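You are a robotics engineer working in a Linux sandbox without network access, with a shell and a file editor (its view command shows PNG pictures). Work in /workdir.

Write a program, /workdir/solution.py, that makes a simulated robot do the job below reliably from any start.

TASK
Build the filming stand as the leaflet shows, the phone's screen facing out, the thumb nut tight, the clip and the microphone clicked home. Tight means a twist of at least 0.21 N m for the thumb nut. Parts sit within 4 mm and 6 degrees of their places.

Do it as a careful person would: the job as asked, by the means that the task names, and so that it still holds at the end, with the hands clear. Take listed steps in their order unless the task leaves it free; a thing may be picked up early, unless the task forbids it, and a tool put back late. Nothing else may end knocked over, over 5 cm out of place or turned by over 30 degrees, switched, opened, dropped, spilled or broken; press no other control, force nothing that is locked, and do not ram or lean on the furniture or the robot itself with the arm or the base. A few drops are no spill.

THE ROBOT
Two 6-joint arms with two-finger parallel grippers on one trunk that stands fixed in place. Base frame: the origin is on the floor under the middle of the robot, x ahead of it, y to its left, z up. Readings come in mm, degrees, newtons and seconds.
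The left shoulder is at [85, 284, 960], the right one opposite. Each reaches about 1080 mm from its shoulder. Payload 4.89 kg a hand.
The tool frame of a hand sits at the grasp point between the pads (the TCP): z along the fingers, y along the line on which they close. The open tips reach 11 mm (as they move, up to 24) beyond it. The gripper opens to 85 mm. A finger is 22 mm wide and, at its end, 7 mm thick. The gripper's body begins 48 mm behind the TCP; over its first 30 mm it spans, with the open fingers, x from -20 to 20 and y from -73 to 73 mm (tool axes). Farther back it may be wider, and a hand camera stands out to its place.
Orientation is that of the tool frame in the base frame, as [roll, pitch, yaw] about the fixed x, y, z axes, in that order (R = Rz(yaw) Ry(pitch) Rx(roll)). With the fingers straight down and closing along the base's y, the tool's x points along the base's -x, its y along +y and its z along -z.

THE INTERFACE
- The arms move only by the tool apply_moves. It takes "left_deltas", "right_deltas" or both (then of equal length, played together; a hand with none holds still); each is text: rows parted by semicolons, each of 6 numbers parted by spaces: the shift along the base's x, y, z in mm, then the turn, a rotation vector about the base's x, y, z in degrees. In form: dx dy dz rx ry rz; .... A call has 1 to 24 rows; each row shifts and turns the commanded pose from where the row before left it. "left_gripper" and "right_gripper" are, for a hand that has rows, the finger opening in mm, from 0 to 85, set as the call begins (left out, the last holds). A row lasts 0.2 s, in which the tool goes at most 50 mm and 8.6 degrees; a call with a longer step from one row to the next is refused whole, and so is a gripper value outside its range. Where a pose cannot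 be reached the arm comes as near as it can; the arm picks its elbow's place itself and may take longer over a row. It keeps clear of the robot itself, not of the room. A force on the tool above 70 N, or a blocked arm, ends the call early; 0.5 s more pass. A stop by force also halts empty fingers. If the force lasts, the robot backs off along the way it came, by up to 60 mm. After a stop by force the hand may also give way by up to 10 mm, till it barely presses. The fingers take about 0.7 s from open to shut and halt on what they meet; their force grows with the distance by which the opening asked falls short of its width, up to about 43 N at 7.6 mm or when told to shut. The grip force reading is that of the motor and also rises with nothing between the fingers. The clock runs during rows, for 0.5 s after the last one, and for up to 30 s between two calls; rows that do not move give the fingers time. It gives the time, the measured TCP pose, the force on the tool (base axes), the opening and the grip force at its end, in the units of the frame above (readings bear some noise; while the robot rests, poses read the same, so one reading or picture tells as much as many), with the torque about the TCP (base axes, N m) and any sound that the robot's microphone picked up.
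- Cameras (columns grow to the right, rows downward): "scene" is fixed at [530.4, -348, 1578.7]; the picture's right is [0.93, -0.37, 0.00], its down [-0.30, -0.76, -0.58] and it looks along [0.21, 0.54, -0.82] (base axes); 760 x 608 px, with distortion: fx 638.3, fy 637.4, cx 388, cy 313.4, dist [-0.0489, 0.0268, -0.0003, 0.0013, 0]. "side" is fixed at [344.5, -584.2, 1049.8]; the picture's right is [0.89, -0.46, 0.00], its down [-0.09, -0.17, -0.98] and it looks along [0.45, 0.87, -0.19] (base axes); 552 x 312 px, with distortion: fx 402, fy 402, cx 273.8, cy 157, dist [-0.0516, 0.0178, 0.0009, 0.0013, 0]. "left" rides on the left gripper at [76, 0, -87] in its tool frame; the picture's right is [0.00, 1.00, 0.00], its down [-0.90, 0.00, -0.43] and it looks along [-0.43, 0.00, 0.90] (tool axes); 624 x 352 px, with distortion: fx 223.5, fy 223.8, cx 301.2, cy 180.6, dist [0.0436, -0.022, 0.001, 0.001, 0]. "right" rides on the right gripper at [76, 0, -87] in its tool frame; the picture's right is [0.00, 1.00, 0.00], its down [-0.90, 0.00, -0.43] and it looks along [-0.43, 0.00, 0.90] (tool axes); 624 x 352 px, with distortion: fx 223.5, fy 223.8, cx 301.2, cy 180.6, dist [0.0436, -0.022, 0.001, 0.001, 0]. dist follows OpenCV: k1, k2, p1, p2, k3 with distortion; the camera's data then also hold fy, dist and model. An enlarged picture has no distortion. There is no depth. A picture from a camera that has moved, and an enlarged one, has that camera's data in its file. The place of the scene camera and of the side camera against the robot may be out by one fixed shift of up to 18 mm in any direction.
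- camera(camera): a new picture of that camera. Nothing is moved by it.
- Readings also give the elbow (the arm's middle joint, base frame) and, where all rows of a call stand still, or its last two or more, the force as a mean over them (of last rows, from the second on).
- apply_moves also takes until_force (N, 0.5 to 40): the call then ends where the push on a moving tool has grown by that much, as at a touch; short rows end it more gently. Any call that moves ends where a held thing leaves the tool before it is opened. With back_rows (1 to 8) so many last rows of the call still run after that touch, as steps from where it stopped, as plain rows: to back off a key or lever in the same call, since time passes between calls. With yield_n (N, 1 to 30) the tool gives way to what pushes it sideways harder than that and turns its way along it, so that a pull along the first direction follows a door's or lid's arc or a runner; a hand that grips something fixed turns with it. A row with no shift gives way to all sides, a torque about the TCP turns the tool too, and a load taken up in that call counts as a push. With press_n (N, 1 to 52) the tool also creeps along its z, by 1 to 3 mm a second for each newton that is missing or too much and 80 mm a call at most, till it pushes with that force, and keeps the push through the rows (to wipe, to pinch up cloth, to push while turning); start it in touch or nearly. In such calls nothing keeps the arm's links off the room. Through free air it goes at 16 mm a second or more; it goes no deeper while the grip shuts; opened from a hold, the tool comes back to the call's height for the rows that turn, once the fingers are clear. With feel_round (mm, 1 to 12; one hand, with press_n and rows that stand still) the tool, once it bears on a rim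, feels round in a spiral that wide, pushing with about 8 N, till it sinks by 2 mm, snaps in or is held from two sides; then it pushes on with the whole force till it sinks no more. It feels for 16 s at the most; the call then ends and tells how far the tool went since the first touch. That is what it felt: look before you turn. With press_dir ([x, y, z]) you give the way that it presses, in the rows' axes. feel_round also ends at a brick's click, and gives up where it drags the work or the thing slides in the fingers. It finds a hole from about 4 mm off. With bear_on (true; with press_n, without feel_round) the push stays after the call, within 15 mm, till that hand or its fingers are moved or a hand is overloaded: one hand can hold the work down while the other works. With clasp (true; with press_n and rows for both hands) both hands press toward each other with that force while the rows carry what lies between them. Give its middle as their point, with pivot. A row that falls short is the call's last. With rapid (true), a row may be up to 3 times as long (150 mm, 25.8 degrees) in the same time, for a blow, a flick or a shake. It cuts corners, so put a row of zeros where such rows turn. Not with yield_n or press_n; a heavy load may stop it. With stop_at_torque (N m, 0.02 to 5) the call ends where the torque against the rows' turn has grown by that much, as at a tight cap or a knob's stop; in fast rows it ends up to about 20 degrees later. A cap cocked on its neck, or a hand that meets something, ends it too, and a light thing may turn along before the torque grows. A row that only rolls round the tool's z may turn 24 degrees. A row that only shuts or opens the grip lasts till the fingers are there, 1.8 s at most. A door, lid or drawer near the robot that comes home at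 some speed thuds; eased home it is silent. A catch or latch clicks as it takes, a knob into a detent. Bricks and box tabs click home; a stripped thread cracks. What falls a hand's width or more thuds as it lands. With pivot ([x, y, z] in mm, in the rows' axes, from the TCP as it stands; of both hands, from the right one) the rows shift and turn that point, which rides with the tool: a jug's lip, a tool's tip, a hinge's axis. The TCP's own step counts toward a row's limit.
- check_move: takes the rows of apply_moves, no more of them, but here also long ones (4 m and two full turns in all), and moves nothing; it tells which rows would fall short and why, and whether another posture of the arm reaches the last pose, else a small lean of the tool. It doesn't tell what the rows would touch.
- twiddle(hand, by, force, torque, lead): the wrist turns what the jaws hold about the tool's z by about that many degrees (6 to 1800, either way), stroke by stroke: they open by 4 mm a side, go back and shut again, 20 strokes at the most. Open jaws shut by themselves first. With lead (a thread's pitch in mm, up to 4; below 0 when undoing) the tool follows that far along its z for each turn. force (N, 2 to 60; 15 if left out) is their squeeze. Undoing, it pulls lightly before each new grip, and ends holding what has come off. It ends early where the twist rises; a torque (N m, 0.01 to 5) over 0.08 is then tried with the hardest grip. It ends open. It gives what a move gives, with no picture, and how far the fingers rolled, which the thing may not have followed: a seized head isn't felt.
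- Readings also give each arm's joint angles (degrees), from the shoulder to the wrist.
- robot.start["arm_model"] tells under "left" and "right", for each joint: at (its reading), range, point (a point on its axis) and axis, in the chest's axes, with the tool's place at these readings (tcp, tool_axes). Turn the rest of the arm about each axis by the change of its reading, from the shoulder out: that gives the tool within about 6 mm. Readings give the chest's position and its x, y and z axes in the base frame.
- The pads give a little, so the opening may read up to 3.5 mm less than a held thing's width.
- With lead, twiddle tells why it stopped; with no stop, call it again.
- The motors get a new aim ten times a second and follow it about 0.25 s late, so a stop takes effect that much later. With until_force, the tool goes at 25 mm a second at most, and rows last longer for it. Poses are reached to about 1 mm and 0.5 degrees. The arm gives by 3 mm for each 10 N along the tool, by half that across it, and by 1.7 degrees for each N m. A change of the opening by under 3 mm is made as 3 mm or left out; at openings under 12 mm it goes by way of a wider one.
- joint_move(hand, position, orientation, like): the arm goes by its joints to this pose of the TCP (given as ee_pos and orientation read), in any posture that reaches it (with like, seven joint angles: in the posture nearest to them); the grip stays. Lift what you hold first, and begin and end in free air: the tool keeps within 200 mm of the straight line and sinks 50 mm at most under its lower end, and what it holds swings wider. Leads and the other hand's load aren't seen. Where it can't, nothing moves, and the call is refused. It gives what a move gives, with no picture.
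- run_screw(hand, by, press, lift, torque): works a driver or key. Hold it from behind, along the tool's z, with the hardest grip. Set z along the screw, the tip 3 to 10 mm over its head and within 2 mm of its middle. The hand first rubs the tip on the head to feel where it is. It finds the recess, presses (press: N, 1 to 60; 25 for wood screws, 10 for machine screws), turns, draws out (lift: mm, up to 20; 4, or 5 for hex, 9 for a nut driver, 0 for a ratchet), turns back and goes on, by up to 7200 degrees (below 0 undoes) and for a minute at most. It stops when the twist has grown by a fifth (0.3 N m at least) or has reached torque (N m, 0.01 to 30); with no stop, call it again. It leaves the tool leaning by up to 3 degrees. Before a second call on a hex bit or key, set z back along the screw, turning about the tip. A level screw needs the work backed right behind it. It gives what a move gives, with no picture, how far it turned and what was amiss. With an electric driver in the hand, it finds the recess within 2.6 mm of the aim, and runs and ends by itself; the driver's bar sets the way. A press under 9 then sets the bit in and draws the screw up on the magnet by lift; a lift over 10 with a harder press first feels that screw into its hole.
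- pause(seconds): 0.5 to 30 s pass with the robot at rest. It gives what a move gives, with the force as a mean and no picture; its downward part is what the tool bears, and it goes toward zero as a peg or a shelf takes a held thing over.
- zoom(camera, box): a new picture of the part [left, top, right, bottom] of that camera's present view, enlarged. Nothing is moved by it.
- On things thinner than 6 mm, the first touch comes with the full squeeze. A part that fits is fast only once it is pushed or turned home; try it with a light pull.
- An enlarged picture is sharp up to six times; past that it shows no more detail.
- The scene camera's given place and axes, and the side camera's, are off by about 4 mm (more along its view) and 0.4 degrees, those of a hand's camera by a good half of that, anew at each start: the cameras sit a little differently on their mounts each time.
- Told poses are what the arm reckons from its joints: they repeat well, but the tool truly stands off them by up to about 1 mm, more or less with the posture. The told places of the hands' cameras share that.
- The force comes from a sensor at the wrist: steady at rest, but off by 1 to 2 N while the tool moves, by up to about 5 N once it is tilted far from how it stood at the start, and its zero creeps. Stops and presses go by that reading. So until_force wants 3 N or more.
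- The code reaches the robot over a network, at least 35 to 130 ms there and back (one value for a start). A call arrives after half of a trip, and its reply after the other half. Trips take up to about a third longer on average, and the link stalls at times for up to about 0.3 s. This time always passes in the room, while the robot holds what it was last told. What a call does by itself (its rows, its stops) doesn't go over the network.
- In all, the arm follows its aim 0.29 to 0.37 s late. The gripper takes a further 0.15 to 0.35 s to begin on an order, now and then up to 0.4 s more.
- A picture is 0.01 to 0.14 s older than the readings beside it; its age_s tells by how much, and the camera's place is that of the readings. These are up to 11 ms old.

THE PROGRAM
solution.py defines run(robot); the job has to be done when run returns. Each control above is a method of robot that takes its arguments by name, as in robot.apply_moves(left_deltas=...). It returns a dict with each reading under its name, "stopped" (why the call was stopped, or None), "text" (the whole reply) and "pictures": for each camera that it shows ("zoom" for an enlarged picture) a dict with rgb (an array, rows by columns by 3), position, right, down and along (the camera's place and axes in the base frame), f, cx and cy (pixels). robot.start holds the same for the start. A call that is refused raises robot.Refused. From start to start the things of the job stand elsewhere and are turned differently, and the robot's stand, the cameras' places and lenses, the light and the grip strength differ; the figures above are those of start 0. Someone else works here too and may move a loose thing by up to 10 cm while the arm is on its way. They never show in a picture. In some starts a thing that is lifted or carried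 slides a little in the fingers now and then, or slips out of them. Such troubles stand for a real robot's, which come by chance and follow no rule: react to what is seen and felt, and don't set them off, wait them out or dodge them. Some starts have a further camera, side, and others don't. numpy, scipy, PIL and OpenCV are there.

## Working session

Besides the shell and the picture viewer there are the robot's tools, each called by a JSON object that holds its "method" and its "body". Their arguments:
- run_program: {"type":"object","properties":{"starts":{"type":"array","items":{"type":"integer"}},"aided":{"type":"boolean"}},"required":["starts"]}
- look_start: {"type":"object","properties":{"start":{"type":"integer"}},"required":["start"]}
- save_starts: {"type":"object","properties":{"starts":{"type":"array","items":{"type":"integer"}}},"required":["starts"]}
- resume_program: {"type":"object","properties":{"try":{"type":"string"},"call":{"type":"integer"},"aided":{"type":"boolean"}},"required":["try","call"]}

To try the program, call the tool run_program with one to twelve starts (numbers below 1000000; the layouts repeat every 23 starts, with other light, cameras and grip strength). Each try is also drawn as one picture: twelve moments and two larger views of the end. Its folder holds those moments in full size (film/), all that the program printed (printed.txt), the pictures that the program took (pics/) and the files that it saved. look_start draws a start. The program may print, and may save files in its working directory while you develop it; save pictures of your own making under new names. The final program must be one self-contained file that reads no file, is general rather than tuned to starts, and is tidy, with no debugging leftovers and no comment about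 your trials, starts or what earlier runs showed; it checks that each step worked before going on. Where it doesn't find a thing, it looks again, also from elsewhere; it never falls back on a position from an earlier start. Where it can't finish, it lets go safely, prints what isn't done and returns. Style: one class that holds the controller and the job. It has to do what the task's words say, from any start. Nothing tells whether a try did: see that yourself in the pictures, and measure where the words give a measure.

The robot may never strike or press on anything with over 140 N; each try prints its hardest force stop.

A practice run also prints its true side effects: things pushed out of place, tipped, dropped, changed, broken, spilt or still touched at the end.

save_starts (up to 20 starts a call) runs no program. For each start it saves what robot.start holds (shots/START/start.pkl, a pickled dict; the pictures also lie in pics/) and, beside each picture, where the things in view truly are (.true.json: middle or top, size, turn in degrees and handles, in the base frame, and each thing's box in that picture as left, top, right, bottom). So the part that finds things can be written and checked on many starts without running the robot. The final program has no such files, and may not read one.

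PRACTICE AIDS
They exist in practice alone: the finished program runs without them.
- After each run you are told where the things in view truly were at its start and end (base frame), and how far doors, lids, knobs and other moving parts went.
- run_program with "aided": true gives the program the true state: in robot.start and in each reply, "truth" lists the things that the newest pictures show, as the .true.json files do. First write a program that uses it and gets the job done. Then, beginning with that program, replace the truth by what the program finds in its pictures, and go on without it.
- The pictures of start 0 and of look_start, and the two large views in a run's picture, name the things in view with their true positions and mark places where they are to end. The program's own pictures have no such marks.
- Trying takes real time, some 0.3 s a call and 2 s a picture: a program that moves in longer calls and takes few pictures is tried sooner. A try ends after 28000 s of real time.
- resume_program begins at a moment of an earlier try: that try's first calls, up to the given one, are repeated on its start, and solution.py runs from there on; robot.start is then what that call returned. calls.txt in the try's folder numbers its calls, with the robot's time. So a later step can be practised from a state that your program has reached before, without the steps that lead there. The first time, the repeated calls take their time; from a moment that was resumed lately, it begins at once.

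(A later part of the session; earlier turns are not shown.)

```bash
cd /workdir; cat src/f_find.py
```

```text
# ---------------------------------------------------------------- finding things

TABLE_HEIGHT = 740.0
# Ranges of hue, saturation and brightness, the table's colour counting as white.
PALE, DARK = ((-140, 220), (0, 0.25), (0.45, 9)), ((-140, 220), (0, 0.25), (0, 0.72))
COLOURS = {
    'base': DARK, 'cradle': DARK, 'mic': DARK, 'pole': PALE, 'light': PALE, 'leaflet': PALE,
    'bar': ((-140, -50), (0.04, 0.25), (0.3, 9)), 'bank': ((-35, 26), (0.15, 0.8), (0.3, 9)),
    'nut': ((12, 36), (0.6, 9), (0, 9)), 'clip': ((61, 105), (0.4, 9), (0, 9)),
    'foam': ((-75, -35), (0.3, 9), (0, 9)), 'battery': ((135, 190), (0.25, 9), (0, 0.85)),
    'filter': ((38, 62), (0.55, 9), (0, 9)), 'rest': ((42, 72), (0.15, 0.85), (0, 9)),
    'phone': ((-140, 220), (0, 0.6), (0, 9))}
# Points inside each thing at which its colour is looked for; the first one leads the search.
CORES = {
    'base': [(0, 0, 9), (60, 40, 9), (-60, 40, 9), (60, -40, 9), (-60, -40, 9)],
    'bank': [(0, 0, 30), (32, 0, 30), (-32, 0, 30)], 'pole': [(0, 0, 60), (0, 0, 20), (0, 0, 105)],
    'bar': [(0, 0, 6), (50, 25, 6), (-50, 25, 6), (95, 25, 6), (-95, 25, 6)],
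    'nut': [(0, 0, 9), (10, 0, 12), (-10, 0, 12), (0, 10, 12), (0, -10, 12)],
    'cradle': [(0, 0, 15), (0, 9.5, 55), (0, 9.5, 90), (50, 0, 20), (-50, 0, 20)],
    'phone': [(0, 0, 35)], 'clip': [(0, -3, 7), (8, -8, 7), (-8, -8, 7)],
    'light': [(0, 0, 20), (0, -8, 62)], 'battery': [(0, 0, 25), (0, 0, 12), (0, 0, 45)],
    'filter': [(0, 0, 40), (22, 0, 50), (-22, 0, 50)], 'mic': [(0, 0, 35), (0, 0, 7), (0, 0, 50)],
    'foam': [(0, 0, 22), (0, 0, 36)], 'leaflet': [(0, 0, 130), (100, 0, 280), (190, 0, 280)],
    'rest': [(0, 0, 14), (45, 29, 14), (-45, 29, 14), (45, -30, 14), (-45, -30, 14)]}
# The turn about z after which a thing looks the same; 0 for round things.
PERIODS = {name: 360 for name in CORES} | {'nut': 0, 'mic': 0, 'foam': 0} | dict.fromkeys(
    ('bank', 'pole', 'battery', 'filter'), 180)


def grid(xs, ys, z=0.0):
    return np.stack(np.broadcast_arrays(xs[None, :], ys[:, None], z), -1)


def find_table(views, cell=6.0):
    """Pose and contrast of the table top: the rectangle that is brighter than all around it."""
    axis = np.arange(-2100, 2100, cell)
    points = grid(axis, axis, TABLE_HEIGHT)
    slopes = np.zeros((len(axis), len(axis), 2), np.float32)
    for view in views:
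        light = np.log(sample(view.tone.min(2), project(view, points)[0]) + 20)
        seen = cv2.erode(in_sight(view, points).astype(np.uint8), np.ones((7, 7)))
        slope = np.stack(np.gradient(cv2.GaussianBlur(light, (0, 0), 1.5))[::-1], -1)
        slopes += seen[..., None] * slope / (np.linalg.norm(slope, axis=-1, keepdims=True) + 0.05)
    length, depth = (SHAPES['table'].corners.max(0)[:2] / cell).round().astype(int)
    middle, best = len(axis) / 2, (0.0, None)
    for angle in np.arange(-180, 0, 1.0):
        warp = cv2.getRotationMatrix2D((middle, middle), angle, 1)
        turned = cv2.warpAffine(slopes, warp, slopes.shape[:2]) @ warp[:, :2].T.astype(np.float32)
        ends = cv2.boxFilter(turned[..., 0], -1, (1, 2 * depth), normalize=False)
        sides = cv2.boxFilter(turned[..., 1], -1, (2 * length, 1), normalize=False)
        score = (np.roll(ends, length, 1) - np.roll(ends, -length, 1)
                 + np.roll(sides, depth, 0) - np.roll(sides, -depth, 0))
        row, column = np.unravel_index(score.argmax(), score.shape)
        if score.max() > best[0]:
            best = score.max(), turn('z', angle) @ shift(axis[column], axis[row], TABLE_HEIGHT)
    return best[1], best[0] / (4 * (length + depth))


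def table_white(view, table):
    """The colour of the table top in a view."""
    points = place(table, grid(np.arange(-650, 650, 20), np.arange(-340, 340, 20))).reshape(-1, 3)
    points = points[in_sight(view, points)]
    return np.median(sample(view.tone, project(view, points)[0]), axis=0) if len(points) > 200 else None


def colour_at(view, pixels):
    """Hue, saturation and brightness against the table's colour."""
    red, green, blue = np.moveaxis(sample(view.tone, pixels) / view.white + 0.08, -1, 0)
    mean, x, y = (red + green + blue) / 3, red - green, (red + green) / 2 - blue
    return np.stack([(np.degrees(np.arctan2(y, x)) + 140) % 360 - 140, np.hypot(x, y) / mean, mean - 0.08], -1)


def has_colour(name, view, pixels):
    colour, (low, high) = colour_at(view, pixels), np.transpose(COLOURS[name])
    return ((colour >= low) & (colour <= high)).all(-1)


def edge_map(view, scale, tolerance):
    """Strength of the edges of eight directions near each pixel, and the map's pixels per picture pixel.

    scale: the picture's pixels per millimetre; tolerance: how near (mm) an edge has to be.
    """
    shrink = min(1.0, 0.7 ** np.round(np.log(scale * tolerance / 2.5) / -np.log(0.7)))
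    size = 2 * int(np.clip(round(scale * shrink * tolerance), 1, 4)) + 1
    if (shrink, size) not in view.maps:
        tone = cv2.resize(view.tone, None, fx=shrink, fy=shrink, interpolation=cv2.INTER_AREA)
        dx, dy = (cv2.Sobel(tone, cv2.CV_32F, i, 1 - i) / 8 for i in (1, 0))
        contrast = np.sqrt((dx * dx + dy * dy).mean(2)) / (tone.mean(2) + 25)
        angle = np.arctan2(2 * (dx * dy).sum(2), (dx * dx - dy * dy).sum(2))
        floor = 0.012 + 2 * np.median(contrast)
        strength = contrast ** 2 / (contrast ** 2 + floor ** 2)
        strength *= (contrast / (cv2.dilate(contrast, np.ones((3, 3))) + 1e-9)) ** 2
        disc = cv2.getStructuringElement(cv2.MORPH_ELLIPSE, (size, size))
        layers = np.stack([cv2.dilate(strength * np.cos(angle - np.float32(i * np.pi / 4)).clip(0) ** 2, disc)
                           for i in range(8)], -1)
        view.maps[shrink, size] = (255 * (layers - 0.35 * np.roll(layers, 4, -1)).clip(0)).astype(np.uint8)
    return view.maps[shrink, size], shrink


def edge_templates(shape, eyes, count=48):
    """For each eye (in the shape's frame): rows of (point, tangent) spread over the edges in sight."""
    rays = unit(eyes - shape.middle)
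    keys = (np.round(np.degrees(np.arccos(rays[:, 2])) / 15) * 100
            + np.round(np.degrees(np.arctan2(rays[:, 1], rays[:, 0])) / 15) % 24).astype(int)
    keys, index = np.unique(keys, return_inverse=True)
    for key in set(keys) - set(shape.templates):
        ray = (turn('z', 15 * (key % 100) + 0.5) @ turn('y', 15 * (key // 100) + 0.5))[:3, 2]
        rows = visible(shape, shape.middle + 500 * ray)
        length = np.cumsum(shape.weight[rows] * np.linalg.norm(np.cross(shape.tangent[rows], ray), axis=1))
        rows = rows[np.searchsorted(length, (np.arange(count) + 0.5) / count * length[-1])]
        shape.templates[key] = np.c_[shape.point[rows], shape.tangent[rows]].astype(np.float32)
    return np.array([shape.templates[key] for key in keys])[index]


def open_depth(view, name):
    """Per pixel, the depth up to which neither the robot nor another known thing is in the way."""
    depths = view.cover.copy()
    for other, pose in without(view.things, name).items():
        for solid, _ in SHAPES[other].bodies:
            pixels, depth = project(view, place(pose, solid.corners))
            if depth.min() > 20:
                mask = cv2.fillConvexPoly(np.zeros(depths.shape, np.uint8), contour(pixels), 1) > 0
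                depths[mask] = np.minimum(depths[mask], max(depth.min() - 15, 0.6 * depth.max()))
    depths[[0, -1]] = depths[:, [0, -1]] = 0
    return depths


def view_evidence(name, poses, view, depths, tolerance):
    """For each pose: how well a view bears it out (0 to 1), and how much that view counts."""
    in_camera = (inverse(view.camera) @ poses).astype(np.float32)
    rows = edge_templates(SHAPES[name], inverse(in_camera)[:, :3, 3])
    back = in_camera[:, :3, :3].swapaxes(1, 2)
    points, tangents = rows[..., :3] @ back + in_camera[:, None, :3, 3], rows[..., 3:] @ back
    depth = np.maximum(points[..., 2], 1)
    flat = points[..., :2] / depth[..., None]
    along = tangents[..., :2] - flat * tangents[..., 2:]
    direction = (np.arctan2(along[..., 1], along[..., 0]) * (8 / np.pi) + 12.5).astype(int) % 8
    pixels = (view.centre + view.f * flat).astype(np.float32)
    seen = depth < sample(depths, pixels)
    if not seen.any():
        return np.zeros(len(poses)), np.zeros(len(poses))
    scale = view.f / np.median(depth[seen][::7])
    layers, shrink = edge_map(view, scale, tolerance)
    column, row = (((pixels[..., i] + 0.5) * shrink).clip(0, layers.shape[1 - i] - 1).astype(int) for i in (0, 1))
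    edges = (layers[row, column, direction] * seen).sum(1) / (255 * seen.sum(1).clip(1))
    pixels, depth = project(view, place(poses, CORES[name]))
    shown = depth < sample(depths, pixels)
    colour = ((has_colour(name, view, pixels) & shown).sum(1) + 0.25) / (shown.sum(1) + 0.5)
    return edges * (0.3 + 0.7 * np.minimum(1.4 * colour, 1)), seen.mean(1) ** 2 * min(scale, 2.0)


def evidence(name, poses, views, tolerance=1.5, keep=None):
    """How well the views bear out each pose of a thing, and how much of it they show.

    With keep, poses that fall behind are dropped view by view, down to that many.
    """
    total, weight, alive = np.zeros(len(poses)), np.zeros(len(poses)), np.arange(len(poses))
    for view in views:
        depths = open_depth(view, name)
        for part in np.array_split(alive, len(alive) // 20000 + 1):
            score, share = view_evidence(name, poses[part], view, depths, tolerance)
            total[part] += score * share
            weight[part] += share
        if keep and len(alive) > keep:
            outlook = (total[alive] + 0.15) / (weight[alive] + 0.3)
            alive = alive[outlook >= min(np.quantile(outlook, 0.6), 0.4)]
    scores = np.zeros(len(poses))
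    scores[alive] = total[alive] / (weight[alive] + 0.15)
    return scores, weight


def resting_poses(name):
    """The ways in which a part can lie on z = 0; the way it is mounted comes first if it can stand so."""
    shape, period = SHAPES[name], PERIODS[name]
    corners = shape.corners - np.average(shape.boxes[:, :3], axis=0, weights=shape.boxes[:, 3:6].prod(1))
    downs, poses = [], []
    for down in sorted(convex(corners).planes[:, :3], key=lambda normal: normal[2]):
        if period == 0:
            down = np.array([np.hypot(*down[:2]), 0, down[2]])
        axis = unit(np.cross(down, (0, 0, -1)) + (0, 1e-9, 0))
        pose = from_twist(np.r_[0, 0, 0, axis * np.degrees(np.arccos(np.clip(-down[2], -1, 1)))])
        around = np.arange(90, 450, 30 if period else 180)
        tipped = turn('z', around) @ turn('x', 5) @ turn('z', -around) @ pose
        stable = place(tipped, corners)[..., 2].min(1).max() < place(pose, corners)[:, 2].min()
        twins = (down, down * [-1, -1, 1]) if period == 180 else (down,)
        if stable and all(twin @ other < 0.96 for twin in twins for other in downs):
            downs.append(down)
            poses.append(shift(z=-place(pose, shape.corners)[:, 2].min()) @ pose)
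    return poses


def table_poses(name, resting, spots, views, cell):
    """Poses of a thing at those spots (x, y) where the views show its colour and some edges."""
    core = place(resting, CORES[name][0])
    points = np.c_[spots, np.full(len(spots), TABLE_HEIGHT + core[2])]
    votes, weight = np.zeros(len(spots)), np.zeros(len(spots))
    for view in views:
        pixels, depth = project(view, points)
        seen = depth < sample(open_depth(view, name), pixels)
        if seen.any():
            scale = view.f / np.median(depth[seen])
            nearby = pixels[:, None] + 4 * scale * np.array([(0, 0), (1, 0), (-1, 0), (0, 1), (0, -1)])
            layers, shrink = edge_map(view, scale, cell)
            busy = cv2.dilate(layers.max(2), np.ones((int(24 * scale * shrink) + 1,) * 2)) > 110
            votes += seen * has_colour(name, view, nearby).any(1) * (0.5 + 0.5 * sample(busy, pixels * shrink))
            weight += seen
    share = votes / (weight + 0.3)
    best = np.argsort(-share)[:2500]
    best = best[share[best] > 0.55]
    upright = lean(resting) < 1 or lean(resting) > 179
    period = PERIODS[name] if upright else 360
    radius = np.linalg.norm(place(resting, SHAPES[name].corners)[:, :2] - core[:2], axis=1).max()
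    yaws = np.arange(0, max(period, 1), min(np.degrees(1.4 * cell / radius), 15))
    return (shift(*points[best].T[:, :, None]) @ turn('z', yaws) @ shift(*-core) @ resting).reshape(-1, 4, 4)


LEVEL = np.array([4, 4, 0.1, 0.05, 0.05, 6])
TIPPED = np.array([4, 4, 0.5, 1, 1, 6])
SLOTTED = np.array([3, 3, 0.2, 2, 2, 1.5])


def best_pose(name, poses, views, spread, cell, mounts=None):
    """The pose near one of some rough ones that the views bear out best, and its score."""
    if not len(poses):
        return None, 0.0
    shape = SHAPES[name]
    scores = evidence(name, poses, views, 0.8 * cell, keep=1000)[0]
    order = np.argsort(-scores)[:300]
    order = order[scores[order] >= 0.75 * scores.max()]
    marks = place(poses[order], shape.corners[spread_out(shape.corners, 6)])
    found, free = [], np.ones(len(order), bool)
    while free.any() and len(found) < 6:
        i = free.argmax()
        free &= np.linalg.norm(marks - marks[i], axis=-1).max(1) > 2.2 * cell
        found.append(guess(name, poses[order[i]], spread, views))
        fit(found[-1:], mounts, reach=cell)
    poses = np.array([item.pose for item in found])
    scores = evidence(name, poses, views, 0.5 * cell)[0] + np.array([item.support for item in found])
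    return poses[scores.argmax()], scores.max() / 2


def slot_poses(rest):
    """Poses of a flat thing that stands in either slot of the rest."""
    along, across, facing, tipped = np.array(
        list(product(range(-45, 46, 3), (-20, 20), (0, 180), (-3, 0, 3))), float).T
    return rest @ shift(along, across, 6) @ turn('x', tipped) @ turn('z', facing)


def screen_in_front(pose, views):
    """The phone's pose, turned round if the views show its blue back where the screen should be."""
    votes = 0.0
    for view in views:
        facing = -unit(place(inverse(pose), view.camera[:3, 3]) - SHAPES['phone'].middle)[1]
        spots = grid(np.linspace(-45, 45, 5), np.array([32.0, 44, 56]), -3.7 * np.sign(facing))
        points = place(pose, spots.reshape(-1, 3)[:, [0, 2, 1]])
        seen = in_sight(view, points) & unblocked(points, view.camera[:3, 3], without(view.things, 'phone'))
        if abs(facing) > 0.15 and seen.any():
            hue, saturation, brightness = np.median(colour_at(view, project(view, points[seen])[0]), axis=0)
            blue = hue < -90 and saturation > 0.12 and brightness > 0.3
            votes += facing * seen.mean() * (-1 if blue else 1)
    return pose if votes >= 0 else pose @ turn('z', 180)


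def camera_shift(view, names):
    """The sideways shift of a view's camera that lays some known things onto their images."""
    steps = np.arange(-27.0, 28, 1.5)
    shifts = shift(*grid(steps, steps).reshape(-1, 3).T)
    total = 0
    for name in names:
        poses = view.camera @ inverse(shifts) @ inverse(view.camera) @ view.things[name]
        total += evidence(name, poses, [view], 2.5)[0] * np.linalg.norm(SHAPES[name].half) ** 0.5
    return shifts[np.argmax(total)]


def find_clutter(views, table, cell=15.0):
    """Boxes (table frame) around whatever else stands on the table: what all views show as not bare."""
    heights = np.arange(8, 150, 12.0)
    xs, ys = np.arange(-660, 661, cell), np.arange(-345, 346, cell)
    local = np.stack([grid(xs, ys, z) for z in heights])
    points = place(table, local.reshape(-1, 3))
    taken, bare = np.zeros(len(points)), np.zeros(len(points))
    for view in views:
        pixels, depth = project(view, points)
        seen = sample(open_depth(view, None), pixels) > depth + 300
        _, saturation, brightness = colour_at(view, pixels).T
        plain = (saturation < 0.17) & (brightness > 0.5)
        taken += seen & ~plain
        bare += seen & plain
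    filled = ((taken >= 2) & (bare <= 0.2 * taken)).reshape(local.shape[:3])
    filled[1:] &= np.logical_or.accumulate(filled[:3]).any(0)
    tops = (filled * (heights[:, None, None] + 12)).max(0) * cv2.morphologyEx(
        filled[:4].any(0).astype(np.uint8), cv2.MORPH_OPEN, np.ones((2, 2)))
    count, labels = cv2.connectedComponents((tops > 0).astype(np.uint8))
    clutter = []
    for label in range(1, count):
        middles, half = local[0][labels == label], tops[labels == label] / 2
        clutter.append(obstacle(np.c_[middles[:, :2], half, np.full((len(half), 2), cell), half, 0 * half + cell]))
    return clutter
```

```bash
cd /workdir; cat src/g_plan.py src/z_job.py
```

```text
# ---------------------------------------------------------------- keeping clear

def fixtures(*limits):
    return [obstacle(rounded_box(wall(*box))[None]) for box in limits]


TRUNK = fixtures(((-110, 210), (-550, 550), (0, 800)), ((-70, 130), (-80, 80), (800, 1900)))
# In the table's frame: its top, the walls behind and beside it, and room for door fittings.
ROOM = fixtures(((-700, 700), (-370, 400), (-700, 0)), ((-2000, 2000), (360, 900), (-700, 2000)),
                ((-1300, -686), (-2500, 900), (-700, 2000)), ((-1300, -620), (-2500, -480), (100, 420)))
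UNSURVEYED = fixtures(((-700, 700), (-355, 400), (0, 150)), ((-700, 700), (-60, 400), (0, 280)))
LINK_MARGIN = 12.0
LINK_COUNT = sum(map(len, LINK_BALLS))


def arm_gap(hand, joints, tool_balls, things):
    """Least gap, per posture, between an arm and the things or its own upper links."""
    centres, radii = arm_balls(hand, joints, tool_balls)
    upper, outer = len(LINK_BALLS[0]) + len(LINK_BALLS[1]) - 4, np.r_[LINK_COUNT - 2, LINK_COUNT - 1, -1]
    own = (np.linalg.norm(centres[..., outer, None, :] - centres[..., None, :upper, :], axis=-1)
           - radii[outer, None] - radii[:upper]).min((-1, -2))
    return np.minimum.reduce([
        own, clearance(centres[..., :LINK_COUNT, :], radii[:LINK_COUNT] + LINK_MARGIN, things),
        clearance(centres[..., LINK_COUNT:, :], radii[LINK_COUNT:], things)])


def arm_obstacle(hand, joints, margin=15.0):
    """An arm in one or more postures as a thing to keep clear of."""
    coarse = np.array([[0, -42, -25, 38], [0, 42, -25, 38], [0, -35, -70, 38], [0, 35, -70, 38], [75, 0, -96, 32]])
    centres, radii = arm_balls(hand, np.atleast_2d(joints), coarse)
    radii = np.tile(radii + margin, len(centres))[:, None]
    return obstacle(np.c_[centres.reshape(-1, 3), np.tile(radii, 4)]), np.eye(4)


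def strain(joints):
    """Cost of postures near the ends of the arm's range."""
    slack = np.minimum(joints - JOINT_RANGE[0], JOINT_RANGE[1] - joints)
    return np.nan_to_num(((1 - slack / [20, 20, 18, 20, 30, 40]).clip(0) ** 2).sum(-1), nan=np.inf)


def subdivide(hand, postures, step=12.0):
    """Postures along straight lines in joint space, the tool moving about a step (mm) between them."""
    path = [postures[0]]
    for start, end in zip(postures, postures[1:]):
        tools = tool_pose(hand, np.linspace(start, end, 6))
        length = np.linalg.norm(np.diff(tools[:, :3, 3], axis=0), axis=1).sum()
        path += list(np.linspace(start, end, int((length + 3 * np.abs(end - start).max()) / step) + 2)[1:])


def raised(hand, joints, tool_balls, height, inward):
    """The posture with the tool lifted till all of it is over a height, and drawn toward the arm."""
    tool = tool_pose(hand, joints)
    rise = max(0.0, height - (place(tool, tool_balls[:, :3])[:, 2] - tool_balls[:, 3]).min())
    way = unit(place(SIDE[hand], ARM_FOOT)[:2] - tool[:2, 3])
    pulls = np.arange(inward, inward + 300, 15.0)
    postures = joints_for(hand, shift(*(pulls * way[:, None]), rise) @ tool)
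    postures = postures[~np.isnan(postures[:, 0])]
    return postures[0] if len(postures) else joints


def plan_path(hand, start, goal, tool_balls, things, height, margin=15.0):
    """Postures that lead from start to goal clear of the things, travelling over a height; or None."""
    ends = arm_gap(hand, np.array([start, goal]), tool_balls, things)

    def free(postures, to_goal=True, from_start=True):
        path = subdivide(hand, postures)
        steps = np.arange(len(path))
        needed = np.full(len(path), margin)
        if from_start:
            needed = np.minimum(needed, ends[0] - 1 + 0.5 * steps)
        if to_goal:
            needed = np.minimum(needed, ends[1] - 1 + 0.5 * steps[::-1])
        return (arm_gap(hand, path, tool_balls, things) >= needed).all()

    lifts = list(product((0, 70, 140, 230), (0, 100, 220)))
    leaving = [raised(hand, start, tool_balls, height + more, inward) for more, inward in lifts]
    coming = [raised(hand, goal, tool_balls, height + more, inward) for more, inward in lifts]
    for first, last in zip(leaving, coming):
        if free([start, first, last, goal]):
            return subdivide(hand, [start, first, last, goal])
    leaving = [via for via in leaving if free([start, via], to_goal=False)] + [start]
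    coming = [via for via in coming if free([via, goal], from_start=False)] + [goal]
    chance = np.random.default_rng(0)
    for attempt in range(250):
        first, last = leaving[chance.integers(len(leaving))], coming[chance.integers(len(coming))]
        middle = first + chance.random(6) * (last - first) + chance.normal(0, attempt / 10, 6)
        route = [start, first, middle.clip(JOINT_RANGE[0] + 1, JOINT_RANGE[1] - 1), last, goal]
        if arm_gap(hand, route[2], tool_balls, things) >= margin and free(route):
            return subdivide(hand, route)
    return None


def thin_out(poses):
    """Leaves so many of a dense list of poses that each step fits into a row; starts and ends gently."""
    steps = np.array([pose_step(start, end) for start, end in zip(poses, poses[1:])])
    rows = np.maximum(np.linalg.norm(steps[:, :3], axis=1) / 36, np.linalg.norm(steps[:, 3:], axis=1) / 7.5)
    done = np.cumsum(rows)
    rows *= 1 + np.exp(-done) + np.exp(done - done[-1])
    done = np.r_[0, np.cumsum(rows + 1e-6)]
    places = np.interp(np.linspace(0, done[-1], int(done[-1]) + 2)[1:], done, np.arange(len(done)))
    index = places.astype(int).clip(None, len(steps) - 1)
    return [apply_step(poses[i], steps[i] * (at - i)) for i, at in zip(index, places)]


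def past_balls(points, eye, centres, radii):
    """Which points no ball hides from the eye."""
    rays, lengths = unit(points - eye), np.linalg.norm(points - eye, axis=1)
    along = (rays @ (centres - eye).T).clip(0, lengths[:, None])
    return (np.linalg.norm(eye + along[..., None] * rays[:, None] - centres, axis=-1) > radii).all(1)


def viewpoints(hand, target, distances, elevations):
    """Postures in which the hand's camera looks at a point, and the camera's poses."""
    far, high, around, roll = np.array(
        list(product(distances, elevations, range(0, 360, 15), (0, 45, -45, 90, -90, 180))), float).T
    cameras = (shift(*target) @ turn('z', around) @ turn('x', -90 - high) @ shift(z=-far)
               @ turn('z', roll) @ turn('x', -8))
    joints = joints_for(hand, cameras @ inverse(HAND_CAMERA))
    valid = ~np.isnan(joints[:, 0])
    return joints[valid], cameras[valid]


# ---------------------------------------------------------------- the job

RESTING = {name: resting_poses(name) for name in CORES if name != 'leaflet'}
SEARCH_ORDER = ('leaflet', 'base', 'bar', 'rest', 'phone', 'filter', 'bank', 'cradle', 'battery', 'foam',
                'nut', 'clip', 'mic', 'light', 'pole')
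MOUNT_DOUBT = {'left': (2, 2, 2, 0.2, 0.2, 0.2), 'right': (2, 2, 2, 0.2, 0.2, 0.2), 'scene': (4, 4, 12, 0.3, 0.3, 0.3)}
FOUND = 0.33


class Unfinished(Exception):
    """The job can't go on."""


class StandBuilder:
    """Controls the robot and builds the stand."""

    def __init__(self, robot):
        self.robot, self.reading = robot, robot.start
        self.lenses = robot.start['pictures']
        self.mount_errors = {source: np.eye(4) for source in self.lenses}
        self.whites = dict.fromkeys(self.lenses, np.array([180.0, 169, 150]))
        self.table = None
        self.things = {}
        self.clutter = []
        self.held = None
        self.clicks = 0

    # ---- readings and moves

    def call(self, control, **arguments):
        self.reading = getattr(self.robot, control)(**arguments)
        self.clicks += any(sound in self.reading['text'] for sound in ('heard: snap', 'heard: click'))
        return self.reading['stopped']

    def tool(self, hand):
        rotation = Rotation.from_euler('xyz', self.reading[hand + '_orientation'], degrees=True)
        return frame(rotation.as_matrix(), self.reading[hand + '_ee_pos'])

    def joints(self, hand):
        return np.delete(self.reading[hand + '_joint angles'], 2)

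    def width(self, hand):
        return float(np.clip(self.reading[hand + '_width'], 0, 85))

    def rows(self, hand, steps, **options):
        text = '; '.join(' '.join(f'{number:.3f}' for number in step) for step in steps)
        return self.call('apply_moves', **{hand + '_deltas': text}, **options)

    def follow(self, hand, poses, **options):
        """Leads the tool through poses, one row each; returns why it was stopped, if it was."""
        for first in range(0, len(poses), 24):
            path = [self.tool(hand), *poses[first:first + 24]]
            steps = np.array([pose_step(start, end) for start, end in zip(path, path[1:])])
            if np.linalg.norm(steps[0, :3]) > 49 or np.linalg.norm(steps[0, 3:]) > 8.5:
                return 'the tool is off its path'
            stopped = self.rows(hand, steps, **options)
            if stopped:
                return stopped
        return None

    def line(self, hand, goal, pace=20.0, **options):
        """Moves the tool straight to a pose, by pace (mm) a row."""
        start = self.tool(hand)
        step = pose_step(start, goal)
        count = int(max(np.linalg.norm(step[:3]) / pace, np.linalg.norm(step[3:]) / 6)) + 1
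        return self.follow(hand, [apply_step(start, step * (i + 1) / count) for i in range(count)], **options)

    def grip(self, hand, opening):
        return self.rows(hand, np.zeros((5, 6)), **{hand + '_gripper': float(opening)})

    def tool_balls(self, hand):
        return hand_balls(self.width(hand))

    def obstacles(self):
        """Everything that stands still, as a list of (shape, pose)."""
        return ([(shape, np.eye(4)) for shape in TRUNK] + [(shape, self.table) for shape in ROOM + self.clutter]
                + [(SHAPES[name], pose) for name, pose in self.things.items()])

    def other_arm(self, hand):
        return arm_obstacle(OTHER[hand], self.joints(OTHER[hand]))

    def travel(self, hand, goal):
        """Takes an arm to a posture through free air; tells whether it got there."""
        path = plan_path(hand, self.joints(hand), goal, self.tool_balls(hand),
                         self.obstacles() + [self.other_arm(hand)], TABLE_HEIGHT + 165)
        if path is None:
            return False
        return not self.follow(hand, thin_out(tool_pose(hand, path)))

    # ---- pictures

    def camera(self, source):
        lens = self.lenses[source]
        if source in HANDS:
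            return self.tool(source) @ HAND_CAMERA @ self.mount_errors[source]
        return frame(np.c_[lens['right'], lens['down'], lens['along']], lens['position']) @ self.mount_errors[source]

    def view(self, source, boxes):
        """A view made of enlargements of some boxes, given as fractions of the camera's picture."""
        size = np.tile(self.lenses[source]['rgb'].shape[1::-1], 2)
        tiles = [self.robot.zoom(camera=source, box=[round(float(v), 1) for v in box * size])['pictures']['zoom']
                 for box in np.asarray(boxes)]
        balls = [arm_balls(hand, self.joints(hand), hand_balls(self.width(hand))) for hand in HANDS]
        view = make_view(source, stitch(tiles) if len(tiles) > 1 else tiles[0], self.camera(source),
                         *map(np.concatenate, zip(*balls)), dict(self.things))
        view.white = self.whites[source]
        return view

    def panorama(self, source):
        return self.view(source, [(x, y, x + 0.52, y + 0.52) for x, y in product((0, 0.48), repeat=2)])

    def go_and_watch(self, hand, points, distances, elevations, earlier=(), keep_clear=()):
        """Takes a hand to where its camera sees most of some points, from another side than earlier eyes."""
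        target = points.mean(0)
        postures, cameras = viewpoints(hand, target, distances, elevations)
        eyes, lens = cameras[:, :3, 3], self.lenses[hand]
        local = place(inverse(cameras), points)
        seen = (np.abs(local[..., :2]) * lens['f'] < 0.45 * local[..., 2:] * lens['rgb'].shape[1::-1]).all(-1)
        costs = (strain(postures) + np.abs(postures - self.joints(hand)).sum(1) / 500
                 + np.linalg.norm(eyes - target, axis=1) / 400 + 4 * (1 - seen.mean(1)))
        for eye in earlier:
            costs += 5 * np.exp(-np.linalg.norm(unit(eyes - target) - unit(eye - target), axis=1) / 0.25)
        things = self.obstacles() + [self.other_arm(hand), *keep_clear]
        best = np.argsort(costs)[:600]
        best = best[arm_gap(hand, postures[best], self.tool_balls(hand), things) > 25][:60]
        centres, radii = arm_balls(OTHER[hand], self.joints(OTHER[hand]), self.tool_balls(OTHER[hand]))
        for i in best:
            costs[i] += 4 * np.mean(seen[i] & ~past_balls(points, eyes[i], centres, radii))
        return any(self.travel(hand, postures[i]) for i in sorted(best, key=costs.__getitem__)[:5])

    def survey(self):
        views = [self.panorama(source) for source in ('scene', *HANDS)]
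        self.table, contrast = find_table(views)
        self.clutter = UNSURVEYED
        for hand, across in zip(HANDS, (-400, 0)):
            points = place(self.table, grid(np.linspace(-280, 280, 6) + across, np.linspace(-330, 150, 5))).reshape(-1, 3)
            for _ in range(2):
                earlier = [view.camera[:3, 3] for view in views if view.source in HANDS]
                if self.go_and_watch(hand, points, (400, 470, 550, 650), (45, 55, 65, 75, 85), earlier):
                    views.append(self.panorama(hand))
        return views

    def search(self, name, views, around=None, radius=0.0, fallen=False, mounts=None):
        """The best pose for a thing on the table, or near a point of it, and its score."""
        cell = 10.0 if name == 'leaflet' else 3.0 if around is not None and radius < 30 else 5.0
        spots = place(self.table, grid(np.arange(-670, 670, cell), np.arange(-355, 355, cell))).reshape(-1, 3)[:, :2]
        if around is not None:
            spots = spots[np.linalg.norm(spots - around[:2], axis=1) < radius]
        usual = {'leaflet': [turn('x', -28)], 'mic': RESTING['mic'][:2], 'phone': [], 'filter': []}.get(name, [np.eye(4)])
        found = [(None, 0.0)]
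        for resting in RESTING[name] if fallen else usual:
            poses = table_poses(name, resting, spots, views, cell)
            found.append(best_pose(name, poses, views, TIPPED if lean(resting) > 1 else LEVEL, cell, mounts))
        if name in ('phone', 'filter') and 'rest' in self.things:
            found.append(best_pose(name, slot_poses(self.things['rest']), views, SLOTTED, 3.0, mounts))
        pose, score = max(found, key=lambda result: result[1])
        return screen_in_front(pose, views) if name == 'phone' and score else pose, score

    def calibrate(self, views):
        """Fits the cameras' mounting errors together with the poses of the things found so far."""
        guesses = [guess(name, pose, SLOTTED if name in ('phone', 'filter') else TIPPED if lean(pose) > 1 else LEVEL, views)
                   for name, pose in self.things.items() if name != 'leaflet']
        errors = fit(guesses, {view.source: MOUNT_DOUBT[view.source] for view in views}, reach=4)
        self.things.update({item.name: item.pose for item in guesses})
        self.correct(views, errors)

    def correct(self, views, errors):
        for source, error in errors.items():
            self.mount_errors[source] = self.mount_errors[source] @ error
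            for view in views:
                if view.source == source:
                    view.camera = view.camera @ error

    def take_stock(self, views):
        for source in {view.source for view in views}:
            whites = [table_white(view, self.table) for view in views if view.source == source]
            whites = [white for white in whites if white is not None]
            if whites:
                self.whites[source] = np.median(whites, axis=0)
        for view in views:
            view.things, view.white = self.things, self.whites[view.source]
        fixed, views = views[0], views[:0:-1]
        self.scores={}
        for name in SEARCH_ORDER:
            pose, score = self.search(name, views, mounts=MOUNT_DOUBT if name in SEARCH_ORDER[:3] else None)
            self.scores[name]=score
            if score > FOUND:
                self.things[name] = pose
            if name == 'rest':
                self.calibrate(views)
            if name == 'clip':
                self.correct([fixed], {'scene': camera_shift(fixed, without(self.things, 'leaflet'))})
                views.append(fixed)
                self.calibrate(views)
        self.calibrate(views)
        self.clutter = find_clutter(views, self.table)
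```

```bash
cd /workdir; cat dev/vis.py dev/fake.py dev/t3.py dev/t4.py dev/mech.py
```

```text
import sys; sys.path.insert(0,'/workdir/dev')
import glob, pickle, time, numpy as np, cv2
from u import save, truth, SHORT
from mont import mont
np.set_printoptions(precision=2,suppress=True,linewidth=170)
for _f in sorted(glob.glob('/workdir/src/[a-z]_*.py')):
    exec(compile(open(_f).read(),_f,'exec'))
def told(z): return frame(np.c_[z['right'],z['down'],z['along']],z['position'])
def toolof(z,h=None):
    h=h or z['cam'];r=z['read']
    return frame(Rotation.from_euler('xyz',r[h+'_orientation'],degrees=True).as_matrix(),r[h+'_ee_pos'])
def tpose(t,n=None):
    if n=='mic' and t['tilt']>45: return shift(*t['centre'])@turn('z',t['yaw'])@turn('y',95)@shift(0,0,-42)
    return shift(*t['centre'][:2],t['foot_top_z'][0])@turn('z',t['yaw'])
def draw(view,name,pose,up=1,im=None,col=(0,255,0),gain=1.0,crop=False,err=np.eye(4)):
    shape=SHAPES[name];pose=view.camera@inverse(view.camera@err)@pose
    if im is None: im=cv2.resize((255*(view.rgb/255.)**gain).astype(np.uint8),None,fx=up,fy=up,interpolation=cv2.INTER_CUBIC)
    i=visible(shape,place(inverse(pose),view.camera[:3,3]))
    P=place(pose,shape.point[i]);keep=unblocked(P,view.camera[:3,3],without(view.things,name))&in_sight(view,P)
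    uv=(project(view,P[keep])[0]+0.5)*up-0.5
    for u in uv.clip(-1e4,1e4): cv2.circle(im,tuple((u*16).astype(int)),11,col,-1,cv2.LINE_AA,4)
    if crop and len(uv):
        a=(uv.min(0)-15).clip(0).astype(int);b=(uv.max(0)+15).astype(int);im=im[a[1]:b[1],a[0]:b[0]]
    return im
def pack(ims,W=1900):
    rows=[[]];w=0
    for i in ims:
        if w+i.shape[1]>W and rows[-1]: rows.append([]);w=0
        rows[-1].append(i);w+=i.shape[1]
    H=sum(max(i.shape[0] for i in r) for r in rows);o=np.zeros((H,max(sum(i.shape[1] for i in r) for r in rows),3),np.uint8);y=0
    for r in rows:
        x=0
        for i in r: o[y:y+i.shape[0],x:x+i.shape[1]]=i;x+=i.shape[1]
        y+=max(i.shape[0] for i in r)
    return o
def slim(v): return dict(source=v.source,rgb=v.rgb,camera=v.camera,f=v.f,centre=v.centre,cover=v.cover.clip(0,6e4).astype(np.uint16),things=v.things)
def fat(d):
    v=make_view(d['source'],dict(rgb=d['rgb'],f=d['f'],cx=d['centre'][0],cy=d['centre'][1]),d['camera'],np.zeros((0,3)),np.zeros(0),d['things']);v.cover=d['cover'].astype(np.float32);return v
def survey_data(s):
    d=pickle.load(open(sorted(glob.glob(f'/workdir/runs/*_start{s}/survey.pkl'))[-1],'rb'))
    for v in d['views']:
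        c=v['cover'];c[:22]=0;c[-12:]=0;c[:,:14]=0;c[:,-32:]=0
    return [fat(v) for v in d['views']],d['table'],d['truth']
from vis import *
class Fake:
    """kinematic stand-in"""
    def __init__(s,n): s.start=pickle.load(open(f'/workdir/shots/{n}/start.pkl','rb'));s.r=dict(s.start);s.n=0
    def zoom(s,camera,box):
        p=s.start['pictures'][camera];K=np.array([[p['f'],0,p['cx']],[0,p['fy'],p['cy']],[0,0,1]]);H,W=p['rgb'].shape[:2];k=W/(box[2]-box[0])
        K2=np.array([[p['f']*k,0,(p['cx']-box[0])*k],[0,p['f']*k,(p['cy']-box[1])*k],[0,0,1]])
        return {'pictures':{'zoom':dict(rgb=cv2.undistort(p['rgb'],K,np.array(p['dist']),None,K2),f=K2[0,0],cx=K2[0,2],cy=K2[1,2])}}
    def apply_moves(s,**a):
        for h in HANDS:
            if h+'_deltas' in a:
                T=toolof({'read':s.r},h)
                for row in a[h+'_deltas'].split(';'):
                    d=np.array(row.split(),float);assert np.linalg.norm(d[:3])<50 and np.linalg.norm(d[3:])<8.6;T=apply_step(T,d);s.r['time']+=.2
                s.r[h+'_ee_pos']=T[:3,3];s.r[h+'_orientation']=Rotation.from_matrix(T[:3,:3]).as_euler('xyz',degrees=True);s.r[h+'_joint angles']=np.insert(joints_for(h,T),2,0)
                if h+'_gripper' in a: s.r[h+'_width']=a[h+'_gripper']
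        s.r['time']+=.5;return dict(s.r)
if __name__=='__main__':
    for n in range(12):
        t=time.time();b=StandBuilder(Fake(n));V=b.survey();print(n,len(V),round(b.reading['time']),round(time.time()-t,1),[place(inverse(b.table),v.camera[:3,3]).round().astype(int).tolist() for v in V[3:]],b.joints('left').round(),b.joints('right').round())
from vis import *
from fake import Fake
def err(n,P,t):
    Q=tpose(t,n);d=place(P,SHAPES[n].middle)-t['centre'];per=PERIODS[n]
    a=0 if per==0 else (heading(P)-heading(Q)+per/2)%per-per/2
    if n=='mic': a=np.degrees(np.arccos(np.clip(P[:3,2]@Q[:3,2],-1,1)))
    return np.r_[d[:2],a].round(1)
if __name__=='__main__':
  for s in map(int,sys.argv[1:]):
    V,T,th=survey_data(s);b=StandBuilder(Fake(s));b.table=T;t=time.time();b.take_stock(V)
    print(s,'%.0fs'%(time.time()-t),{k:to_twist(e).round(2).tolist() for k,e in b.mount_errors.items() if k!='side'})
    print('   ',' '.join('%s %.2f%s'%(n,b.scores[n],(lambda e:'' if np.abs(e).max()<1.6 else str(e))(err(n,b.things[n],th[n])) if n in b.things and n in th and n!='leaflet' else '?') for n in SEARCH_ORDER))
    if 'leaflet' in b.things: L=b.things['leaflet'];print('    leaflet',L[:3,3],heading(L).round(1),lean(L).round(1),'leaflet' in th and place(inverse(shift(*L[:3,3])@turn('z',heading(L))),th['leaflet']['centre']),'clutter',[(c.middle.round().tolist(),c.half.round().tolist()) for c in b.clutter],flush=True)
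    pickle.dump(dict(things=b.things,table=T,clutter=b.clutter,errors=b.mount_errors),open(f'world{s}.pkl','wb'))
from t3 import *
def restore(s):
    V,T,th=survey_data(s);b=StandBuilder(Fake(s));w=pickle.load(open(f'world{s}.pkl','rb'));b.table=T;b.things=w['things'];b.correct(V,w['errors'])
    for v in V: v.things=b.things;v.white=table_white(v,T);v.white=np.array([180,169,150.]) if v.white is None else v.white
    return b,V,th
if __name__=='__main__':
  for s in (1,10,8):
    b,V,th=restore(s)
    for it in range(3):
        print(s,{k:to_twist(e).round(2).tolist() for k,e in b.mount_errors.items() if k!='side'})
        print('   ',[(v.source[0],round(np.mean([evidence(n,b.things[n][None],[v],1.0)[0][0] for n in ('base','bar','bank','cradle','nut')]),2)) for v in V]);b.calibrate(V)
  ims=[]
  b,V,th=restore(10)
  for v in V[:1]+V[3:]:
    im=None
    for n,p in b.things.items(): im=draw(v,n,p,im=im)
    ims.append(im if v.source!='scene' else im[300:1000,200:1400])
  save('v.png',pack([i[:600,150:1100] for i in ims[:4]]))
import sys; sys.path.insert(0,'/workdir/dev')
from vis import *
import lib0
from lib0 import Ex, ik, DOWN
Kn=frame(np.c_[[0,1,0],[-.9026,0,-.4305],[-.4305,0,.9026]],[76,0,-87])
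X=from_twist(np.array([1.6,0.8,1.3,-.19,.18,.2]))
ST=pickle.load(open('/workdir/shots/2/start.pkl','rb'))
D4=frame(DOWN,[0,0,0])
SEAT={'bank':('base',shift(0,-36,16)),'pole':('base',shift(0,30,16)),'bar':('pole',shift(0,-24.6,119.9)),'nut':('bar',shift(0,24.6,11.9)),
'cradle':('bar',shift(0,-23.4,11.9)),'phone':('cradle',shift(0,0,23.4)),'clip':('cradle',shift(0,4,94.5)),'light':('bar',shift(114,25.2,11.9)),
'battery':('light',shift(0,14.1,21.1)),'filter':('light',shift(0,-20.1,21.1)),'mic':('bar',shift(-114,24.6,11.9)),'foam':('mic',shift(0,0,54))}
def tip(w): return 24-(57.15-np.sqrt(57.15**2-(w/2-5)**2))*13/14
def fingers(w):
    t=tip(w);return model(*[block(23,9,t-40,t+.5,y=s*(w/2+4)) for s in(1,-1)],*[block(28,30,-70,t-38,y=s*(w/2+12)) for s in(1,-1)],spacing=50)
class Mech(Ex):
    def __init__(s,robot):
        super().__init__(robot); s.h='right'; s.P={}; s.pics=[]
    def go(s,h,T,**kw):
        s.cmd[h]=s.pose(h);return super().go(h,T,**kw)
    def align(s,T):
        h=s.h
        for k in range(5):
            p=s.pose(h);d=T[:3,3]-p[:3,3]
            if np.hypot(*d[:2])<0.35: break
            s.cmd[h]=p;s.rows(h,[shift(*d*.6)@p]*2)
        print('   aligned',k,s.pose(h)[:3,3]-T[:3,3])
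    def down(s,d,step=5,**kw):
        h=s.h;s.cmd[h]=s.pose(h);n=int(np.ceil(abs(d)/step));r=s.rows(h,[shift(0,0,-d*i/n)@s.cmd[h] for i in range(1,n+1)],**kw);s.say(r);return r
    def say(s,r):
        keep=[l for l in r['text'].split('\n') if not l.startswith(('left_','right_','time','chest','truth','right joints','hardest','stops so','stopped in row'))]
        if keep: print('   >>',' | '.join(keep)[:400])
    def camT(s,h): return s.pose(h)@Kn@X
    def zoom(s,pts,tag,margin=1.15):
        c=s.h;p=ST['pictures'][c];H,W=p['rgb'].shape[:2];C=s.camT(c)
        q=(np.array(pts)-C[:3,3])@C[:3,:3]; x=q[:,:2]/q[:,2:]; r2=(x*x).sum(1,keepdims=True)
        uv=x*(1+p['dist'][0]*r2+p['dist'][1]*r2*r2)*p['f']+[p['cx'],p['cy']]
        lo,hi=uv.min(0),uv.max(0);m=(lo+hi)/2;k=min(max(((hi-lo)*margin/[W,H]).max(),1/6),1)
        half=np.array([W,H])*k/2;m=np.clip(m,half,[W,H]-half)
        r=s.upd(s.robot.zoom(camera=c,box=[float(round(v,1)) for v in np.r_[m-half,m+half].clip(0,[W,H,W,H])]))
        z=dict(r['pictures']['zoom']);z['tag']=tag;z['cam']=c;z['read']={k:v for k,v in s.r.items() if k not in('pictures','truth','text','arm_model')};z['truth']=dict(s.truth)
        s.log.append(z);v=make_view(z,C);v.blockers=[(fingers(s.r[c+'_width']),s.pose(c))];return v
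    def prior(s,n):
        t=s.truth[n];P=tpose(t)
        if n=='mic' and t['tilt']>45: P=shift(*t['centre'])@turn('z',t['yaw'])@turn('y',95)@shift(0,0,-42)
        return P
    def others(s,*skip): return [(SHAPES[m],s.P.get(m,s.prior(m))) for m in SHAPES if m not in skip and m in s.truth]
    def measure(s,n,P=None,spread=(2,2,.1,.05,.05,2),extra=[],skip=()):
        P=s.prior(n) if P is None else P
        v=s.zoom(place(P,SHAPES[n].corners),n);v.blockers+=s.others(n,*skip)+extra
        r=fit(SHAPES[n],[v],P,spread,reach=2.5);print('  see',n,'sup %.2f'%r.support,r.change,'doubt',r.doubt,flush=True)
        s.pics.append(draw(v,SHAPES[n],r.pose,up=1));s.P[n]=r.pose;return r.pose
    def inhand(s,n,G):
        T=s.pose(s.h);P=T@inverse(G);v=s.zoom(place(P,SHAPES[n].corners),n+' held')
        r=fit(SHAPES[n],[v],P,(2,.4,2,.3,3,.5),reach=2.5,pivot=T);print('  held',n,'sup %.2f'%r.support,r.change,'doubt',r.doubt,flush=True)
        s.pics.append(draw(v,SHAPES[n],r.pose,up=1));return inverse(r.pose)@T
    def force(s,tag):
        r=s.upd(s.robot.pause(seconds=0.6));h=s.h
        print('  ',tag,'z %.1f'%r[h+'_ee_pos'][2],'F',np.array(r[h+'_mean force']),'M',np.array(r[h+'_ft_torque']),'w',r[h+'_width'],r[h+'_finger_force'],flush=True);return np.array(r[h+'_mean force'])
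    def pick(s,n,Gs,wo,wc,target,spread=(2,2,.1,.05,.05,2)):
        h=s.h;print('PICK',n,s.r['time']);P=s.prior(n)
        ok=[(max(abs(ik(h,P@G)[5]),abs(ik(h,target@G)[5])),i) for i,G in enumerate(Gs) if ik(h,P@G) is not None and ik(h,target@G) is not None]
        G=Gs[min(ok)[1]]
        up=tip(0)+SHAPES[n].corners[:,2].max()-G[2,3]+25 if lean(P)<45 else 70
        s.via(h,P@G@shift(0,0,-up),z=1060);s.grip(h,wo,4);P=s.measure(n,spread=spread)
        s.go(h,P@G@shift(0,0,-up));s.go(h,P@G,step=15);s.align(P@G);f0=s.force('down');s.grip(h,wc,7);s.force('shut')
        s.go(h,shift(0,0,40)@s.cmd[h],step=10);f1=s.force('lifted');print('   weight',f0-f1)
        del s.P[n];return G
    def put(s,n,G,engage,parent=None,seat=None,extra=3,uf=10,look=None):
        h=s.h
        if parent is None: parent,seat=SEAT[n]
        Pp=s.P.get(parent,s.prior(parent))
        s.via(h,shift(0,0,engage+12)@Pp@seat@G,z=1080);s.force('hover');G=s.inhand(n,G)
        Pp=s.measure(parent,Pp,spread=(2,2,.3,.1,.1,2),extra=[(SHAPES[n],s.pose(h)@inverse(G))],skip=(n,))
        T=Pp@seat@G;s.go(h,shift(0,0,engage+3)@T);s.align(shift(0,0,engage+3)@T);s.force('above')
        r=s.down(engage+3+extra,until_force=uf);s.force('in');print('   off seat',s.pose(h)[:3,3]-T[:3,3])
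        s.P[n]=Pp@seat;return G,T
    def press(s,T,fmax,n=25,step=1.0):
        for k in range(n):
            r=s.down(step);h=s.h;F=s.r[h+'_wrist_force'];print('    p %.1f F %s M %s'%(s.pose(h)[2,3]-T[2,3],np.array(F),np.array(s.r[h+'_ft_torque'])))
            if F[2]>fmax: break
    def free(s,w,up=60):
        s.grip(s.h,w,5);s.force('open');s.go(s.h,s.pose(s.h)@shift(0,0,-up),step=20)
    def target(s,n):
        p,seat=SEAT[n];return s.P.get(p,s.prior(p))@seat
    def shot(s,n,tag): s.zoom(place(s.P.get(n,s.prior(n)),SHAPES[n].corners),tag,1.6);s.pics.append(s.log[-1]['rgb'])
    def done(s): s.cam(s.h);s.cam('scene');s.dump();save('fits.png',pack(s.pics)) if s.pics else 0
def top(x,y,ztip,w,across,tilt=0):
    return [shift(x,y,ztip+tip(w))@turn('z',a+(90 if across=='x' else 0))@D4 for a in(0,180)]
```

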